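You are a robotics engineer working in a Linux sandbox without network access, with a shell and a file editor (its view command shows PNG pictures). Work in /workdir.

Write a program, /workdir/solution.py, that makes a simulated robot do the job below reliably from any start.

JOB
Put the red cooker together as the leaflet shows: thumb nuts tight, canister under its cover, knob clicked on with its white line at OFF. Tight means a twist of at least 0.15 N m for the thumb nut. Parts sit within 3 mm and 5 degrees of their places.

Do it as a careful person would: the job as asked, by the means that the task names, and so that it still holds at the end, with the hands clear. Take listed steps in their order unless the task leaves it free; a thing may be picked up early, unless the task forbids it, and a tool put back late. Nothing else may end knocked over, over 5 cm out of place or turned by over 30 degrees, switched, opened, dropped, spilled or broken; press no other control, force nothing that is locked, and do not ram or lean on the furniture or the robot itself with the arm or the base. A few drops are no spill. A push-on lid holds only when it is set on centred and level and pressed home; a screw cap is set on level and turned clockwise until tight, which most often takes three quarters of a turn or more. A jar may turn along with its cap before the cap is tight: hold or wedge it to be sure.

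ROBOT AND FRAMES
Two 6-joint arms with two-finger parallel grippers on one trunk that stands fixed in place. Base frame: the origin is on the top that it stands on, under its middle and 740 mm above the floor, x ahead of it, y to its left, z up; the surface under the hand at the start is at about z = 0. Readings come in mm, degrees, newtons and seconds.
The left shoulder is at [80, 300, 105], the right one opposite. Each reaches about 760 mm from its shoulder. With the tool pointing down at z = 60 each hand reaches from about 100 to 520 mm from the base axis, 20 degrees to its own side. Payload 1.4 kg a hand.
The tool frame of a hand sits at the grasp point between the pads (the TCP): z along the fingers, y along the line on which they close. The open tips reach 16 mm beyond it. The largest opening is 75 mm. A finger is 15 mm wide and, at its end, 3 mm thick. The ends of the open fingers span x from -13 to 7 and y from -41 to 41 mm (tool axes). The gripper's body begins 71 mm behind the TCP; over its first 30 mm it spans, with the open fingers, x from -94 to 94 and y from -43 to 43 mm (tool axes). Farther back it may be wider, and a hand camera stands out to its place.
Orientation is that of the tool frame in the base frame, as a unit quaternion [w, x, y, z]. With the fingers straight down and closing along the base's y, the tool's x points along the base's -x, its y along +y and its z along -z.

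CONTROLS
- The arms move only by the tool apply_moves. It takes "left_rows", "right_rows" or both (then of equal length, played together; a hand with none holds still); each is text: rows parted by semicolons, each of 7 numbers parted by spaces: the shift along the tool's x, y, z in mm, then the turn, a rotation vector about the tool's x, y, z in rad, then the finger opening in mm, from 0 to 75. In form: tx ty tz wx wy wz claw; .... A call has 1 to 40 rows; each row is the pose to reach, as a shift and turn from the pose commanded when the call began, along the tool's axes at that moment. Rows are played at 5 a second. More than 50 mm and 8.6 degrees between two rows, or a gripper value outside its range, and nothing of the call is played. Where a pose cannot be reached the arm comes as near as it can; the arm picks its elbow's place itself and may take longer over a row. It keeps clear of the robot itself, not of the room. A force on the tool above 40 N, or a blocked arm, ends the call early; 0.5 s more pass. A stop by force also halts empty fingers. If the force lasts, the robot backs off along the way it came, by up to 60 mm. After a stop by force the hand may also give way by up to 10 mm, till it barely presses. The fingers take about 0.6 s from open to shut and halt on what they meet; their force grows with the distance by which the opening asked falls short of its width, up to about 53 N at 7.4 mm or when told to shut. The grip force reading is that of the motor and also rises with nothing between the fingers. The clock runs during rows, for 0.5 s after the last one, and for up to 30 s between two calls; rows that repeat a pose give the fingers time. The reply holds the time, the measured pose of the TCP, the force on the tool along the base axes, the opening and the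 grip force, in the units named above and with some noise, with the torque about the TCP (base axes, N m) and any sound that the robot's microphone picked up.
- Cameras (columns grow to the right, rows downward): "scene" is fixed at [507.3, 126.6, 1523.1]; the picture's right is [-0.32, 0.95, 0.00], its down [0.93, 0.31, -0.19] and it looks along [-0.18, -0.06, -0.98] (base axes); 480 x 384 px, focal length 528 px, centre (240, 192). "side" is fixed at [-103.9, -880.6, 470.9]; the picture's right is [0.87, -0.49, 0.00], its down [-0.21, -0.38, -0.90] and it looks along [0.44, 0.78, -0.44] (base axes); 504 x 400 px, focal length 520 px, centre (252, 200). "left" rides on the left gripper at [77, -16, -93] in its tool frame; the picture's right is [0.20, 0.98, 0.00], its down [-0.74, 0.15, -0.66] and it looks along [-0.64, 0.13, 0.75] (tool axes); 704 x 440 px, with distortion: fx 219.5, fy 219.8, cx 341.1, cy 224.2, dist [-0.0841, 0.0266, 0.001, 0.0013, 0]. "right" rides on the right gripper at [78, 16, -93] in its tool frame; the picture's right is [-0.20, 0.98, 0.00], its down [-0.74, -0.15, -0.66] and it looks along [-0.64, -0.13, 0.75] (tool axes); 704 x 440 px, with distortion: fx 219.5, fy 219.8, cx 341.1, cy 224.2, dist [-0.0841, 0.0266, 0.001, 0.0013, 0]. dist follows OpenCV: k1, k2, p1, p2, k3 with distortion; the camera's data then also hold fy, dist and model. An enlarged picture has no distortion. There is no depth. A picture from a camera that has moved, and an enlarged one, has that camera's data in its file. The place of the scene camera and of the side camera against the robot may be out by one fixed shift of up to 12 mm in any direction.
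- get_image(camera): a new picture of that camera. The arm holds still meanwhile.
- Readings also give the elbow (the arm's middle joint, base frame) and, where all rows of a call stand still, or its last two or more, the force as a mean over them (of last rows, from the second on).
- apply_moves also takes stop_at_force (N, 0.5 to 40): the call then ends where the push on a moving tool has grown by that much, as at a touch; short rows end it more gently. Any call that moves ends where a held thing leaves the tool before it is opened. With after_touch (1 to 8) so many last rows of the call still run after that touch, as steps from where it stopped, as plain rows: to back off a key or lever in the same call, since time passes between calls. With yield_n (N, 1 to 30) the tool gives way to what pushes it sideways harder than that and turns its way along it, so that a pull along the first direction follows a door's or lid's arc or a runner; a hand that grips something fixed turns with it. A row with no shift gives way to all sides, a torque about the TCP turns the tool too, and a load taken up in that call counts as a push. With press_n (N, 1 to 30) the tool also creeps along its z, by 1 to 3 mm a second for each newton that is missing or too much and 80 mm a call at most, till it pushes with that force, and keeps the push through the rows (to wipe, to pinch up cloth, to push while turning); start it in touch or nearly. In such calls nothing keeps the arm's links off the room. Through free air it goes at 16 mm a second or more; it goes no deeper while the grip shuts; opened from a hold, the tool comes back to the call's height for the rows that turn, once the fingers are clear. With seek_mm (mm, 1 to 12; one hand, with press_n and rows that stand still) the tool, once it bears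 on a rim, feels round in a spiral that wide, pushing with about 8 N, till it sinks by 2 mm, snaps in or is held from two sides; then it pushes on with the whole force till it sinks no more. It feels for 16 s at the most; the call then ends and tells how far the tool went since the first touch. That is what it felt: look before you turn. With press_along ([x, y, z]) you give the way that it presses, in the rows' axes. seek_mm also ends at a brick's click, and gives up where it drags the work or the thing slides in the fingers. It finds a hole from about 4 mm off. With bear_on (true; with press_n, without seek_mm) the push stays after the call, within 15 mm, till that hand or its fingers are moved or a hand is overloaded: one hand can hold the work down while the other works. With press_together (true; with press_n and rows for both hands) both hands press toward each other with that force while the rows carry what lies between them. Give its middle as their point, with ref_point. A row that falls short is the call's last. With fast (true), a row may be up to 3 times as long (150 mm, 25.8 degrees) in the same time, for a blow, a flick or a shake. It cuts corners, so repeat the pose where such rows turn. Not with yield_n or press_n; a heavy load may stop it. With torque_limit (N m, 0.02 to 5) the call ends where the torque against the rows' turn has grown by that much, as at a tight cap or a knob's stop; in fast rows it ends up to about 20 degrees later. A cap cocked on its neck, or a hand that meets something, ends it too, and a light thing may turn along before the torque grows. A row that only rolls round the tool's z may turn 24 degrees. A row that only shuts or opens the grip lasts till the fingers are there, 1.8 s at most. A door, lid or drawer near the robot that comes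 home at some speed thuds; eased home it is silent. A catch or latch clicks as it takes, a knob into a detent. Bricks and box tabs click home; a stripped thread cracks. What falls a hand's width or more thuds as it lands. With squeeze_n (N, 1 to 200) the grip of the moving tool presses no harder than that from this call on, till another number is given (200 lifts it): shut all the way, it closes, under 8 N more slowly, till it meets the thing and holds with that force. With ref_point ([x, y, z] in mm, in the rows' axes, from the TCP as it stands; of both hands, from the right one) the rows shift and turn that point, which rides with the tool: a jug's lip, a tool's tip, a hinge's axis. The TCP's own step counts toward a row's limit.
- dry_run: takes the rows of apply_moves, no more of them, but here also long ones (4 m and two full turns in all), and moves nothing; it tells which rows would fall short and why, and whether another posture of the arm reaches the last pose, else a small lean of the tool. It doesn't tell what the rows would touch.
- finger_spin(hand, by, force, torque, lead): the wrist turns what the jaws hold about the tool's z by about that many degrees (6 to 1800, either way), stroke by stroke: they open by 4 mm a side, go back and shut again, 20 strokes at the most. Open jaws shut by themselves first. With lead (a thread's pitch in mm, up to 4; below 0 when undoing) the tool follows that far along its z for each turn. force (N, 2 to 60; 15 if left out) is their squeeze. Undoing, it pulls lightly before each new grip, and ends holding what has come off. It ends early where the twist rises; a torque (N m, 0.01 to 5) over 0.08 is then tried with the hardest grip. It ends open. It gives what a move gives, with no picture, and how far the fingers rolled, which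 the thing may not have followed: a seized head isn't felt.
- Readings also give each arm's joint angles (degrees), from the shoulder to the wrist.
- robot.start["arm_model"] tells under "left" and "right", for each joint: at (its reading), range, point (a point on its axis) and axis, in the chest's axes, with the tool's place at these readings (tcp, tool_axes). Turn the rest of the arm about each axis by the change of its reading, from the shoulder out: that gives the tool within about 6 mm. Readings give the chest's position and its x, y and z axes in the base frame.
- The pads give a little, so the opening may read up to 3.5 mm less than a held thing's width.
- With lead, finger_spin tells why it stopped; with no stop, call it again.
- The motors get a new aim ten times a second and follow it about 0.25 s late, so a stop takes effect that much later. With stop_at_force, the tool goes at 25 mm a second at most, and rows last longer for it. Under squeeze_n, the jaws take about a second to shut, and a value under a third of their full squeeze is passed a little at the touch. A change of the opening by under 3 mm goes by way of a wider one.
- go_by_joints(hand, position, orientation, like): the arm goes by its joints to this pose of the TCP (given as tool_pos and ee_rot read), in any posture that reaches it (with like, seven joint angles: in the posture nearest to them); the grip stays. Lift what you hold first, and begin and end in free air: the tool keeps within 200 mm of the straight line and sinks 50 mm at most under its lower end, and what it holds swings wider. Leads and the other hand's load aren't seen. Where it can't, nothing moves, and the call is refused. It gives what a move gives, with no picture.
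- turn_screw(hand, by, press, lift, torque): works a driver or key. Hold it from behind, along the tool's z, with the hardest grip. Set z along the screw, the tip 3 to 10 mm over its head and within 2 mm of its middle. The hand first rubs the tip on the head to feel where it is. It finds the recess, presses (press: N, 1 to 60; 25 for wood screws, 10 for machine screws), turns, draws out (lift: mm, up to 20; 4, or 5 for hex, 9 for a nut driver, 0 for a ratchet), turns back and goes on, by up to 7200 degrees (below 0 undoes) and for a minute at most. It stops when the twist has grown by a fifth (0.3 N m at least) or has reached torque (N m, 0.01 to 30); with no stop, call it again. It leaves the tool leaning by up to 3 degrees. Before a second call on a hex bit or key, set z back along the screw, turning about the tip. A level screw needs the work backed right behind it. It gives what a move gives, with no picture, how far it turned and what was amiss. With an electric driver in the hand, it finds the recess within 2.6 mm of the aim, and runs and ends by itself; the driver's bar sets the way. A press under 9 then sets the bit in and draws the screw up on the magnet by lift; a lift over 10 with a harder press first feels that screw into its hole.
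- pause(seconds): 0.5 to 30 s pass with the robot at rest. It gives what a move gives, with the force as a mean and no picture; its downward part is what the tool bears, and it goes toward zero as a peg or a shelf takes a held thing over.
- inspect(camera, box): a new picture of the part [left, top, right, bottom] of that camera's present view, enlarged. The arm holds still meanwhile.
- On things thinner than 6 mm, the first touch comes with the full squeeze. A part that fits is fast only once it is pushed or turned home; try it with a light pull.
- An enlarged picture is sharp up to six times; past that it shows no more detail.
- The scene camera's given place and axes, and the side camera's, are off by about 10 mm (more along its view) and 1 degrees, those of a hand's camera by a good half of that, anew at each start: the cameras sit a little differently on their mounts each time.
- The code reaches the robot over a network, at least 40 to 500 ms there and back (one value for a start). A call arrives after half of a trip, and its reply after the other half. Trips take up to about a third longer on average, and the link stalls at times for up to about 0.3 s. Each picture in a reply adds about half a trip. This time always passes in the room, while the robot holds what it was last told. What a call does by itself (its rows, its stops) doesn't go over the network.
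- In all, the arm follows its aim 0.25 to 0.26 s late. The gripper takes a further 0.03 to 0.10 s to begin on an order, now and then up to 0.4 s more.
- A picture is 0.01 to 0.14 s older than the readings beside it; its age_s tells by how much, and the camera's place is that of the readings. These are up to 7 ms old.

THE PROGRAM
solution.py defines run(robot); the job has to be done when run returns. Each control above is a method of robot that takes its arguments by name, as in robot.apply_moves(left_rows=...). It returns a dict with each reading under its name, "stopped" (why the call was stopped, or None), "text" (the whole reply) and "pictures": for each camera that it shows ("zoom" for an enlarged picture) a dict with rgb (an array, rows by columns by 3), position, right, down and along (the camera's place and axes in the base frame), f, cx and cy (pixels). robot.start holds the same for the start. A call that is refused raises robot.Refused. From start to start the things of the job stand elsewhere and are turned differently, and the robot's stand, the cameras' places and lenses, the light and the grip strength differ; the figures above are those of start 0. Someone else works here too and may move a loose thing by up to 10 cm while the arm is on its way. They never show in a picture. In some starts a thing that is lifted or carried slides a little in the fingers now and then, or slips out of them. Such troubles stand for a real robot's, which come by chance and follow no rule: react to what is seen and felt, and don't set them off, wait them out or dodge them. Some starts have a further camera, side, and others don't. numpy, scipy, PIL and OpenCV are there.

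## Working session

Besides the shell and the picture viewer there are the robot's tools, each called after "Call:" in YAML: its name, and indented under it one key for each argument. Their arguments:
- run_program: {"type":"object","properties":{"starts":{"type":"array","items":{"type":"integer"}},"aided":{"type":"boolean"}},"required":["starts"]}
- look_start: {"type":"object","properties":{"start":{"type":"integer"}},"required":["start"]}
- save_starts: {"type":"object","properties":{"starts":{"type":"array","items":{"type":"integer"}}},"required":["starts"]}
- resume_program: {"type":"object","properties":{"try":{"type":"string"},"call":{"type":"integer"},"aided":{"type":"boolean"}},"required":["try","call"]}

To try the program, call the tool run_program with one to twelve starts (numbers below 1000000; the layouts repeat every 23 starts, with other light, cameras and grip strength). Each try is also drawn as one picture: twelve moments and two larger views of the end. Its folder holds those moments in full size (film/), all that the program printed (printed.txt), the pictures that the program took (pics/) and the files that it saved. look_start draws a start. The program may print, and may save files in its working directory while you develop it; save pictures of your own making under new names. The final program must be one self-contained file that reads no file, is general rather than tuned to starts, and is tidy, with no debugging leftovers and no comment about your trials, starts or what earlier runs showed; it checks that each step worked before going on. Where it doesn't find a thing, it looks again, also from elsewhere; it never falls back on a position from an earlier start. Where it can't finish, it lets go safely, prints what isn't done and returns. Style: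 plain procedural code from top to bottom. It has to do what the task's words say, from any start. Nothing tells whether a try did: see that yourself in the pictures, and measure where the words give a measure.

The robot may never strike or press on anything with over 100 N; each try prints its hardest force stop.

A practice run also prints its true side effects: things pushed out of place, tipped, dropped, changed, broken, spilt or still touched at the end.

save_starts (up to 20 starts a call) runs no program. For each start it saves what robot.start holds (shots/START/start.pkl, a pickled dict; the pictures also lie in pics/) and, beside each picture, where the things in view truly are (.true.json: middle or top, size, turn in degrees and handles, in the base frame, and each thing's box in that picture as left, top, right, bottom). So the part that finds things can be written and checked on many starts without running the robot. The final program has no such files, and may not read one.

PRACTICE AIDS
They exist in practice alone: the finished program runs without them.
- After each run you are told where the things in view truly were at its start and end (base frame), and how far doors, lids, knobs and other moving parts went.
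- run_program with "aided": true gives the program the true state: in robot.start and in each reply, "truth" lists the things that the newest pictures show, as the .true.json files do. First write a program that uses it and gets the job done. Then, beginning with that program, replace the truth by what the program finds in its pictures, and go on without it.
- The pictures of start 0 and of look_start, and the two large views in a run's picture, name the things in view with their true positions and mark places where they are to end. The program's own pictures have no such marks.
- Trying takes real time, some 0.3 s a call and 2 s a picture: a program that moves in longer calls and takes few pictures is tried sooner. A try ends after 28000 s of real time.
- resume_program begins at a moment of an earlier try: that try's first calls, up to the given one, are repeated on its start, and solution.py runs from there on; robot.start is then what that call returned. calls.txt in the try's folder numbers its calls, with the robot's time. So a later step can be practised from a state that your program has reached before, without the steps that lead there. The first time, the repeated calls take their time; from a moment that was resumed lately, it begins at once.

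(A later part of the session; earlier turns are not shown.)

```bash
cd /workdir && tail -n +261 src/j_job.py; cat dev/z_debug.py
```

```text
    a little forward, till its end is past the stop behind it.
    """
    thing, kind = arm.held, arm.held.kind
    bias, forward = np.zeros(2), np.array([0, -4 * (kind is CANISTER)])

    def goal(height, aside=(0, 0)):
        return cell.cooker.T @ seat @ shift(*aside, height) @ inv(arm.grip)

    if kind is PAN:
        inward = unit((cell.cooker.T - goal(0))[:2, 3])
        travel(arm, hover(arm, shift(*55 * inward) @ goal(0), 50))
    else:
        travel(arm, hover(arm, goal(0), kind.peek + 16))
    look_at_seat(arm, seat, 10)
    for nudge in (NUDGES if abs(arm.grip[0, 1]) > 0.5 else NUDGES[:, ::-1]) * kind.slop:
        if clearance(placed_balls(seat @ inv(arm.grip), hand_balls(arm.side, arm.width)), bundle(assembly().hulls)) < -6:
            raise Setback(f'the {kind.name} has slid too far in the fingers')
        settle(arm, pose_at(arm, above(arm, goal(0), kind.peek)))
        look_at_seat(arm, seat, 3)
        swoop(arm, goal(kind.entry + 2.5, nudge - bias + forward), 0.45 if kind.radius < 50 else 0.7)
        if forward.any():
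            sink(arm, goal(16, nudge - bias + forward), 6, 3.5)
            edge_over(arm, goal(17, nudge - bias))
        sink(arm, goal(kind.proud - 2, nudge - bias), 6, 3.5)
        unloaded = cell.cooker.T
        look_at_cooker(arm, seat, 4, thing)
        look_in_hand(arm)
        if entered(kind, tool(arm) @ arm.grip, seat):
            return
        if off_seat(kind, tool(arm) @ arm.grip, seat)[2] < 7:
            bias += 0.5 * np.clip((inv(cell.cooker.T @ seat) @ tool(arm) @ arm.grip)[:2, 3] - nudge, -3, 3)
        set_cooker(unloaded)
        rise(arm, kind.peek - 4)
    raise Setback(f'the {kind.name} does not go into its place')


def twist_on(arm):
    """The torque with which the work holds against a clockwise turn."""
    return cell.reply[arm.name + '_moment'][2]


def stroke_range(arm, nut, seat, grip):
    """The angles about the stud, from the first to the last, through which the hand can turn a nut with ease."""
    packed = obstacles(without=[nut])

    def cost(a):
        T = cell.cooker.T @ seat @ turn(2, a) @ grip
        return strain(arm, T, 8) if crowding(arm, T, 26 + NUT.play, packed) < np.inf else np.inf

    first = last = 0
    while first - last < 150 and min(cost(first + 15), cost(last - 15)) < (7 if first - last < 60 else 2):
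        first, last = (first + 15, last) if cost(first + 15) < cost(last - 15) else (first, last - 15)
    return first, min(last, first - 30)


def screw(arm, seat, grip):
    """Run the held nut down its stud, stroke by stroke with a light grip, and tighten it with a hard one."""
    nut, upright = arm.held, cell.cooker.T @ seat
    first, last = stroke_range(arm, nut, seat, grip)
    centres = {a: (tool(arm) @ arm.grip)[:3, 3] for a in (first, last)}

    def pose(a):
        centre = centres[last] + (centres[first] - centres[last]) * (a - last) / (first - last)
        return shift(*centre - upright[:3, 3]) @ upright @ turn(2, a)

    def sweep(a, b, gap, wait, hold=grip, **options):
        arm.gap = gap
        way = [pose(c) @ hold for c in [a] * wait + list(np.linspace(a, b, int(abs(b - a) / 15.1) + 2)[1:]) + [b]]
        if not follow(arm, joints_at(arm, np.array(way)), 11, **options):
            raise Setback(f'the {arm.name} arm was held up')
        return way[-1][:3, 3] - tool(arm)[:3, 3]

    def find_centre(a):
        nut.T = pose(a)
        look_at(arm, nut)
        centres[a] = middle_of(nut) - NUT.middle

    nut.T, arm.held = tool(arm) @ arm.grip, None
    sweep(0, last, 0, 0, inv(arm.grip), squeeze_n=18)
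    idle, wide = [0.08], arm.width + NUT.play
    for stroke in range(int(360 * (NUT.proud + 3) / (first - last)) + 4):
        if stroke % 4 == 0:
            set_gap(arm, wide)
            find_centre(last)
        miss = sweep(last, first, wide, 3)
        make_up(arm, 0.8 * miss)
        if stroke % 4 == 0:
            find_centre(first)
        if stroke % 4 == 0 or norm(miss) > 2:
            sweep(first, first, wide, 0)
        sweep(first, first - 2.5, 0, 3, squeeze_n=200)
        if not holds(arm):
            raise Setback('the fingers missed the thumb nut')
        a, twists = first - 2.5, [twist_on(arm) - np.median(idle)]
        while 0.08 < twists[-1] < TIGHT and len(twists) < 14:
            sweep(a, a - 1.2, 0, 0)
            a -= 1.2
            twists.append(twist_on(arm) - np.median(idle))
        if twists[-1] >= TIGHT or (len(twists) == 14 and np.median(twists[7:]) > 0.18):
            set_gap(arm, wide)
            return
        idle.append(min(twist_on(arm), 0.16))
        sweep(a, last, 0, 0, squeeze_n=18)
    raise Setback('the thumb nut does not come tight')


def click_on(arm):
    """Press the held knob down its spindle until it snaps in, and let go of it."""
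    start, arm.held.T, arm.held = tool(arm), tool(arm) @ arm.grip, None
    for depth in range(3, 19, 3):
        glide(arm, shift(z=-depth) @ start, 3)
        if 'snap' in cell.reply['text'] or push_on(arm) > 22:
            break
    glide(arm, tool(arm))
    set_gap(arm, arm.width + KNOB.play)


def insert(plan):
    """Fit the held thing, let go of it and see that it sits as it should."""
    arm, thing, kind = plan.arm, plan.thing, plan.thing.kind
    if plan.begun and kind.proud:
        seat = min(plan.seat @ kind.spins, key=lambda T: angle_of(inv(cell.cooker.T @ T) @ thing.T))
    else:
        lift(arm)
        seat = plan.seat @ best_spin(plan)
        engage(arm, seat)
    if kind is NUT:
        screw(arm, seat, plan.grip)
    elif kind is KNOB:
        click_on(arm)
    else:
        let_go(arm)
    rise(arm, 45 if kind is CANISTER else 28)
    thing.T = cell.cooker.T @ seat
    if kind is PRONG:
        travel(arm, viewpoint(arm, kind, thing.T, plan.grip, 45))
    if not sits(arm, thing, seat):
        raise Setback(f'the {kind.name} does not sit in its place')
    thing.place = seat


def as_planned(plan, seats):
    """Whether a loose thing lies about as the plan has it. With each look, more leeway is given."""
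    thing = plan.thing
    thing.looks += 1
    if not plan.begun and any(entered(thing.kind, thing.T, seat) and not holder_of(thing.kind, seat) for seat in seats):
        return False
    change = inv(plan.start) @ thing.T
    return norm(change[:3, 3]) < 8 + 4 * thing.looks and angle_of(change) < 5 + 3 * thing.looks


def move_part(kind, seats):
    """Take one part to its seat, or to a better place on the way there, unless a close look upsets the plan."""
    set_cooker(shift(*cell.cooker.T[:2, 3]) @ turn(2, yaw_of(cell.cooker.T)))
    if not loose(kind):
        raise Setback(f'no {kind.name} is to be seen')
    plan = plan_step(kind, seats)
    if plan.cost == np.inf:
        cell.berth = max(cell.berth - 4, -5)
        for thing in loose(kind):
            examine(thing)
        raise Setback(f'no hand can bring the {kind.name} to its place')
    arm, thing = plan.arm, plan.thing
    thing.T = plan.start
    park(other(arm))
    arm.gap = wide_gap(kind, thing.T, plan.width)
    travel(arm, viewpoint(arm, kind, thing.T, plan.grip, 55))
    look_at(arm, thing, widely=True)
    plan.begun = plan.seated and entered(kind, thing.T, plan.seat)
    if plan.begun and not kind.proud and sits(arm, thing, plan.seat):
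        thing.place = plan.seat
    elif thing.place is not None or as_planned(plan, seats):
        grasp(plan)
        if plan.seated:
            insert(plan)
        else:
            lift(arm)
            set_down(plan)


def stow(arm):
    """Set down what a hand still holds: where it came from, on the free spot that suits it best, or else just below."""
    thing, kind, grips = arm.held, arm.held.kind, inv(arm.grip)[None]
    spots = [T for rest in kind.rests for T in free_spots(thing, rest)]
    spots = [thing.T] * (kind is not PRONG) + sorted(spots, key=lambda T: grip_costs(arm, kind, T, grips, 15)[0][0])[:20]
    costs = [put_costs(arm, thing, T, False, grips, np.array([arm.width]))[0][0] + 3 * (T is not thing.T) for T in spots]
    if min(costs, default=np.inf) < np.inf:
        set_down(Record(arm=arm, thing=thing, end=spots[np.argmin(costs)], tipped=EYE, grip=grips[0], seated=False), False)
    else:
        sink(arm, shift(z=-tool(arm)[2, 3]) @ tool(arm), 6, 3.5)
        let_go(arm)
        rise(arm, 40)


def clear_hands():
    """Empty both hands and lift them clear."""
    ask('pause', seconds=1)
    for arm in cell.arms:
        if arm.held and not holds(arm):
            forget(arm.held)
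            arm.held = None
        if arm.held:
            rise(arm, 30)
            stow(arm)
        elif tool(arm)[2, 2] < -0.3:
            set_gap(arm, max(arm.gap, finger_gap(arm) + 8))
            rise(arm, 40)


def do_step(kind, seats):
    """Fill the seats. After a setback, clear the hands and look round anew."""
    upset, cell.berth = False, BERTH
    for _ in range(5 * len(seats) + 6):
        try:
            if upset:
                clear_hands()
            if upset or missing(kind):
                survey([kind])
            upset = False
            move_part(kind, seats)
        except Setback as setback:
            print(f'Setback: {setback}.')
            upset = True
            for arm in cell.arms:
                arm.failures.append(tool(arm))
        if all(holder_of(kind, seat) for seat in seats):
            return True
    return False


def wake(robot):
    cell.robot, cell.lenses = robot, robot.start['pictures']
    cell.arms = [make_arm('left', 1), make_arm('right', -1)]
    cell.things, cell.doubted, cell.fixtures, cell.cooker = [], [], [], None
    cell.berth, cell.random = BERTH, np.random.default_rng(0)
    cell.bare = np.zeros(PLAN.shape[:2], bool)
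    cell.scene = cell.given_scene = make_view(cell.lenses['scene']).T
    take_readings(robot.start)
    for arm in cell.arms:
        arm.mount = arm.seen_mount = arm.given_mount = inv(read_pose(robot.start, arm)) @ make_view(cell.lenses[arm.name]).T
        start_afresh(arm)


def get_bearings():
    """Find the cooker, and calibrate the cameras and arms against it."""
    find_cooker()
    park_both()
    view = snap(None, carry(cell.cooker.T, COOKER.corners), 30)
    sightings = [(view, sight(view, COOKER.shape, [cell.cooker.T], 8, stiffness(25, 1.5)))]
    for arm in cell.arms[::-1]:
        park(other(arm))
        sightings = calibrate(arm, sightings)
    park(cell.arms[0])
    find_leaflet()


def take_stock():
    """Find the parts, and note the stands that hold the prongs and the canister."""
    survey(PARTS, closely=False)
    cell.fixtures = [hulls_at(solid(rect(-8, 32, -7, 7), -8, 16), t.T)[0] for t in loose(PRONG) if on_edge(PRONG, t.T)]
    cell.fixtures += [hulls_at(solid(rect(-28, 28, -55, 55), -37, -12), t.T)[0] for t in loose(CANISTER)]


def persist(action):
    """Do something, again if need be. False if it never works out."""
    for _ in range(4):
        try:
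            action()
            return True
        except Setback as setback:
            print(f'Setback: {setback}.')
    return False


def run(robot):
    wake(robot)
    todo = list(STEPS)
    if persist(get_bearings) and persist(take_stock):
        while todo and do_step(*todo[0]):
            todo.pop(0)
    if todo:
        persist(clear_hands)
    persist(park_both)
    print('Not fitted: ' + ', '.join(kind.name for kind, _ in todo) + '.' if todo else 'The cooker is put together.')


# ================= dev harness
import pickle, os, io, time, json, traceback, glob
np.set_printoptions(precision=2, suppress=True, linewidth=200)
KN = {'red cooker': COOKER, 'drip pan': PAN, 'thumb nut': NUT, 'burner base': BASE, 'flame ring': RING, 'burner cap': CAP, 'pot prong': PRONG,
      'control knob': KNOB, 'blue gas canister': CANISTER, 'canister cover': COVER}
KINDS_ = {k.name: k for k in KN.values()}
DEV = Record(log=[], n=0, truth=[], t0=time.time(), ck={}, overlay=True, quiet=False)
def tpose(t):
    k = KN[t['name']]; x, y, z = t['centre']
    if k is COOKER: return shift(x, y) @ turn(2, t['yaw']) @ shift(-46.3)
    return shift(x, y, z) @ turn(2, t['yaw']) @ shift(*-k.middle)
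class Pk(pickle.Pickler):
    def persistent_id(self, o):
        if isinstance(o, Record) and hasattr(o, 'paint') and KINDS_.get(o.name) is o: return o.name
        if isinstance(o, Spy): return 'robot'
class Upk(pickle.Unpickler):
    def persistent_load(self, i): return KINDS_.get(i)
import builtins
OUT = io.StringIO()
def print(*a, **k): builtins.print(*a, **k, file=OUT)
def say(*a): print('[%d]' % DEV.n, *a)
class Spy:
    def __init__(s, r): s.r = r; s.start = r.start; s.Refused = r.Refused; s.keep('start', {}, r.start)
    def keep(s, name, kw, r):
        d = {k: v for k, v in r.items() if k != 'pictures'}
        d['pictures'] = {c: {k: v for k, v in p.items() if k != 'rgb'} for c, p in r.get('pictures', {}).items()}
        if r.get('truth'):
            DEV.truth = r['truth']
        DEV.log.append((DEV.n, name, kw, d, [(a.aim.copy(), a.sag.copy()) for a in getattr(cell, 'arms', [])]))
        if name != 'start':
            odd = [l for l in r.get('text', '').split('\n') if l and not l.startswith(('time_s', 'left_', 'right_', 'chest', 'left joints', 'right joints', 'stops so far'))]
            if (odd or r.get('stopped')) and name != 'inspect': say('!!', name, r.get('stopped'), ' / '.join(odd)[:300])
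    def __getattr__(s, name):
        def f(**kw):
            DEV.n += 1; assert time.time() - DEV.t0 < 4600, 'too slow'
            try: r = getattr(s.r, name)(**kw)
            except s.Refused as e:
                say('REFUSED', name, e); DEV.log.append((DEV.n, name, kw, dict(refused=str(e)), [])); raise
            s.keep(name, kw, r); return r
        return f
def tw(T): return to_twist(T) * [1, 1, 1, 57.3, 57.3, 57.3]
_sight = sight
def sight(view, m, guesses, reach, trust, behind=(), keep=5):
    fit = _sight(view, m, guesses, reach, trust, behind, keep)
    who = traceback.extract_stack()[-2].name
    if not DEV.quiet: say('  %s %.2f d' % (who, fit.score), fit.T[:3, 3] - guesses[0][:3, 3], 'a', tw(inv(guesses[0]) @ fit.T)[3:], 'sd', np.sqrt(np.diag(np.linalg.inv(fit.firmness + trust)))[:3])
    DEV.log.append((DEV.n, 'fit', who, dict(score=fit.score, seen=fit.seen, px=visible_edges(view, m, fit.seen, blockers_in(view, behind)).pixels.astype(np.float32)), []))
    return fit
def traced(name):
    f = globals()[name]
    def g(*a, **k):
        if name == 'plan_step':
            b = io.BytesIO(); Pk(b).dump(vars(cell)); open('ck%04d.pkl' % DEV.n, 'wb').write(b.getvalue())
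        r = f(*a, **k)
        if name == 'plan_step' and r.cost < 1e9:
            say('PLAN %s %s cost %.1f' % (a[0].name, r.arm.name, r.cost), 'from', r.start[:3, 3], 'tilt %.0f' % tilt_of(r.start), 'to', r.end[:3, 3], 'seated', r.seated, 'lean %.0f' % np.degrees(np.arcsin(-r.grip[2, 0])), 'w', r.width, 't=%.0f cpu=%.0f' % (time.time() - DEV.t0, time.process_time()))
        if name == 'adjust': say('adjust', cell.cooker.T[:2, 3], '%.1f' % yaw_of(cell.cooker.T), *[np.r_[x.offsets, x.drift].round(1) for x in cell.arms], tw(inv(cell.given_scene) @ cell.scene))
        if name == 'set_gap' and not DEV.quiet: say('  gap', a[1], '->', finger_gap(a[0]), cell.reply[a[0].name + '_grasp_force'])
        if name == 'sink': say('  sink left %.1f' % r, cell.reply[a[0].name + '_force'], (tool(a[0]) - a[1])[:2, 3])
        if name == 'swoop': say('  swoop', tw(inv(a[1]) @ tool(a[0])))
        if name == 'off_seat' and r[0] < 25: say('  off_seat', r, tw(inv(cell.cooker.T @ a[2]) @ a[1]), [(t['centre'], t['yaw'], t['tilt']) for t in DEV.truth if KN.get(t['name']) is a[0] and norm(t['centre'] - a[1][:3, 3]) < 40])
        if name == 'review': say('REVIEW', a[1].kind.name, middle_of(a[1]), tilt_of(a[1].T), any(t is a[1] for t in cell.things))
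        if name == 'edge_over': say('  edge_over', (tool(a[0]) - a[1])[:3, 3])
        if name == 'stroke_range': say('  strokes', r)
        if name == 'twist_on' and DEV.ck.get('tw') != DEV.n: DEV.ck['tw'] = DEV.n; print('%.2f' % r, end=' ')
        if name in ('insert', 'set_down'):
            say('TRUE', [(t['centre'], t['yaw'], t['tilt'], {k: v for k, v in t.items() if k not in ('name', 'centre', 'yaw', 'tilt', 'size', 'foot_top_z')}) for t in DEV.truth if KN.get(t['name']) is a[0].thing.kind or t['name'] == 'red cooker'])
        return r
    globals()[name] = g
for _n in ('plan_step', 'adjust', 'set_gap', 'insert', 'set_down', 'sink', 'swoop', 'off_seat', 'stroke_range', 'twist_on', 'review', 'edge_over'): traced(_n)
_search = search
def search(arm, kinds, on_cooker=False):
    n = len(cell.things); _search(arm, kinds, on_cooker)
    def err(th):
        ts = [t for t in DEV.truth if KN.get(t['name']) is th.kind]
        if not ts: return '?'
        t = min(ts, key=lambda t: norm(t['centre'] - middle_of(th)))
        return '%.0f' % norm(t['centre'] - middle_of(th)) + ('/y%.0f' % wrap(yaw_of(th.T) - t['yaw'], th.kind.period) if th.kind.period > ROUND else '') + ('/t%.0f:%.0f' % (tilt_of(th.T), t['tilt']) if max(t['tilt'], tilt_of(th.T)) > 4 else '')
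    say('SEARCH', arm and arm.name, ' '.join(t.kind.name.split()[-1] + ' ' + err(t) for t in cell.things[n:]), '| missing', [k.name for k in kinds if missing(k)])
class Setback(Exception):
    def __init__(s, text): say('SETBACK', text); super().__init__(text); DEV.ck['sb'] = DEV.ck.get('sb', 0) + 1; assert DEV.ck['sb'] < 11, 'too many setbacks'
_run = run
def run(robot):
    try:
        if RESUME:
            DEV.n = RESUME[1]
            vars(cell).update(Upk(open('/workdir/runs/%s/ck%04d.pkl' % tuple(RESUME), 'rb')).load()); cell.robot = Spy(robot)
            cell.berth = 3; cell.doubted = []; cell.random = np.random.default_rng(0)
            for t in cell.things: t.looks = 0
            for a in cell.arms: vars(a).update({**vars(make_arm(a.name, a.side)), **vars(a)})
            globals().update(wake=lambda r: None, get_bearings=lambda: None, take_stock=lambda: None)
            if 'experiment' in globals(): return experiment()
        _run(Spy(robot))
    except Exception:
        print(traceback.format_exc())
    finally:
        say('END t=%.0f cpu=%.0f' % (time.time() - DEV.t0, time.process_time()))
        open('dev.txt', 'w').write(OUT.getvalue())
        pickle.dump(DEV.log, open('log.pkl', 'wb'))
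```

```bash
cd /workdir && cat dev/ed.py && awk '{ if (length($0) > 125) print FILENAME": "FNR": "length($0) }' src/*.py | wc -l; awk '{ if (length($0) > 120) print FILENAME": "FNR": "length($0) }' src/*.py | wc -l; awk '{ if (length($0) > 120) print FILENAME":"FNR": "$0 }' src/*.py; python3 -m pyflakes solution.py 2>&1 | head
```

```text
import glob
def _p(p): return glob.glob('/workdir/src/'+p+'_*.py')[0] if len(p)==1 else p
def sub(p,a,b):
    p=_p(p); s=open(p).read(); assert a in s,(p,a); open(p,'w').write(s.replace(a,b))
def between(p,a,b,new):
    p=_p(p); s=open(p).read(); i=s.index(a); j=s.index(b,i) if b else len(s); open(p,'w').write(s[:i]+new+s[j:])
def func(new):
    """replace the top-level function that new begins with"""
    import re
    name=re.match(r'def (\w+)',new.lstrip()).group(1)
    for p in glob.glob('/workdir/src/*.py'):
        s=open(p).read(); m=re.search(r'^def '+name+r'\(.*?(?=\n\n\n\S|\n*\Z)',s,re.S|re.M)
        if m: open(p,'w').write(s[:m.start()]+new.strip()+s[m.end():]); return
    raise KeyError(name)
def drop(name):
    import re
    for p in glob.glob('/workdir/src/*.py'):
        s=open(p).read(); m=re.search(r'^def '+name+r'\(.*?(\n\n\n(?=\S)|\Z)',s,re.S|re.M)
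        if m: open(p,'w').write((s[:m.start()]+s[m.end():]).rstrip()+'\n'); return
    raise KeyError(name)
9
38
src/a_geom.py:118:     return model(m.points[k], m.ways[k], m.steps[k], m.lit[k], [c for c in m.cones if keep(c[0][None, :3, 3])[0]], m.hulls)
src/a_geom.py:163:     return model(np.c_[r * np.cos(a), r * np.sin(a), np.full(n, z)], np.c_[-np.sin(a), np.cos(a), np.zeros(n)], step, lit)
src/c_parts.py:26:     bay = merge(walls(-46.8, 46.8, -90.7, 90.7, 3.5, 11, 71.7, 3), prism(rect(-19.8, 19.8, 79.2, 87.2), 11, 37.8, 2), *yoke)
src/c_parts.py:36:     return merge(walls(-105, 105, -105, 105, 2, 0, 22, 3), solid(rect(-105, 105, -105, 105), 0, 3), circle(11.4, 3, 1.5),
src/c_parts.py:73:     nose = merge(cone(2, -77.5, 2, -69.4, 1), cone(15.2, -69.4, 15.2, -58.5, 1.5, (0,)), cone(18.2, -58.5, 25, -48.5, 2, ()))
src/c_parts.py:97: def kind(name, shape, paint, period, count=1, lies=(), proof=0.47, guide=None, play=0.0, entry=0.0, peek=0.0, slop=(2.4, 2.4),
src/c_parts.py:115:                   radius=norm(corners - middle).max(), rests=[shift(z=-carry(T, corners)[:, 2].min()) @ T for T in rests],
src/c_parts.py:132: BASE = kind('burner base', base_shape(), 'steel', ROUND, guide=COOKER, play=12, entry=19, pinches=[(56, [shift(z=13.5)])])
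src/c_parts.py:138:                                      (5.9, both_ways(shift(11, 0, 38), shift(-8, 0, 43))), (56, from_aside(45, (90, -90), 5))])
src/d_arm.py:53:     tip = np.array([[x, y, z] for z, back, thick in ((17, -7, 4), (-13, -29, 9)) for x in (back, 8) for y in (-1, thick)])
src/d_arm.py:54:     root = np.array([[x, y, z] for z, back, thick in ((-11, -27, 9), (-60, -90, 31)) for x in (back, 8) for y in (-1, thick)])
src/e_room.py:20:                   swaying=False, in_step=False, gap=75.0, held=None, width=0.0, grip=EYE, steady_grip=EYE, steady_score=0.0, first_grip=EYE,
src/e_room.py:21:                   open_hand=hand_balls(side, 75), parked=folded(-45), failures=[], given_mount=EYE, seen_mount=EYE, mount=EYE)
src/e_room.py:25:     """Once a thing is mounted, its place holds its pose in the cooker's frame. Looks are counted anew after each grasp."""
src/e_room.py:70:     return hull([[x, cell.middle + y, z] for y in (-222, 222) for x, z in ((cell.foot, 0), (900, 0), (cell.foot + 200, 275), (900, 275))])
src/f_move.py:109:     """Come down onto a pose again and again by the same loop, so that the joints' friction acts alike, until it is met."""
src/f_move.py:111:     loop_poses = [shift(*(s * aside + h * UP)) @ goal for s, h in ((0, 4), (3, 8), (3, 8), (1, 6), (0, 4), (0, 2), (0, 0))]
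src/f_move.py:169:         for q in np.concatenate([np.linspace(a, b, int(abs(b - a).max() / 4) + 2)[1:] for a, b in zip([start] + path, path)]):
src/f_move.py:177:     plain = [(0, 0, 0), (40, 0, 0), (80, 0, 0), (120, 0, 0), (50, 0.3, 0), (50, 0.6, 0), (50, 1, 0), (0, 0.5, 0), (0, 1, 0)]
src/g_look.py:159:     for q in cell.random.uniform([bearing - 25, -25, 35, 45, 70, -100], [bearing + 25, 55, 115, 83, 110, 100], (4000, 6)):
src/h_survey.py:90:         fit = sight(view, m, [start @ turn(2, a) for a in yaws], reach, stiffness((reach, reach, reach / 3), (lean, lean, 10)), keep=6)
src/h_survey.py:157:     if fit.score > 0.35 and norm((carry(fit.T, COOKER.corners) - carry(cell.cooker.T, COOKER.corners))[:, :2]).max() > 5:
src/h_survey.py:217:                 if closely and not all(map(loose, kinds)) and min(room(arm, q, bulk(arm), obstacles(), alone=True)) > 20:
src/i_plan.py:57:     packed = obstacles([thing], hulls_at(kind.shape, T) * (kind is not RING) + [ground_under(kind, T)], max(-cell.berth, 0))
src/i_plan.py:70:     """For each grip, the least cost of putting a part down with the hand leaning as for a nearby grip, and that grip."""
src/i_plan.py:91:                                 grip=kind.grips[k], width=kind.widths[k], tipped=kind.grips[leans[k]] @ inv(kind.grips[k])))
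src/i_plan.py:106:                 if cell.bare[plan_index(balls)].mean() > 0.97 + 0.02 * (cell.berth - BERTH) and clearance(balls, packed) > 0:
src/i_plan.py:132:             plan.cost += (np.array([pick_costs(arm, thing, spots[k], grips, widths)[0] for arm in cell.arms]) + onward).min()
src/i_plan.py:155:                 in_the_way = [k for k in np.flatnonzero(filled) if norm(middle_of(things[k]) - middle_of(things[b])) < 50]
src/i_plan.py:168:     """The next move that brings a loose part to an empty seat, or nearer to it. One that is already at a seat goes first."""
src/j_job.py:137:     return np.array([norm((carry(D, kind.middle) - kind.middle)[:2]), (carry(D, kind.corners) - kind.corners)[:, 2].max(),
src/j_job.py:162:     limits = [5.5 if kind is PAN or kind is PRONG else 3 + kind.radius / 100, min(0.6 * kind.entry, 2 + kind.radius / 20),
src/j_job.py:170:     """Lower the tool onto a pose in steps, until it is there or bears on something and lags by push mm. Gives the height left."""
src/j_job.py:276:         if clearance(placed_balls(seat @ inv(arm.grip), hand_balls(arm.side, arm.width)), bundle(assembly().hulls)) < -6:
src/j_job.py:445:     spots = [thing.T] * (kind is not PRONG) + sorted(spots, key=lambda T: grip_costs(arm, kind, T, grips, 15)[0][0])[:20]
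src/j_job.py:446:     costs = [put_costs(arm, thing, T, False, grips, np.array([arm.width]))[0][0] + 3 * (T is not thing.T) for T in spots]
src/j_job.py:448:         set_down(Record(arm=arm, thing=thing, end=spots[np.argmin(costs)], tipped=EYE, grip=grips[0], seated=False), False)
src/j_job.py:500:         arm.mount = arm.seen_mount = arm.given_mount = inv(read_pose(robot.start, arm)) @ make_view(cell.lenses[arm.name]).T
python3.13: No module named pyflakes
```

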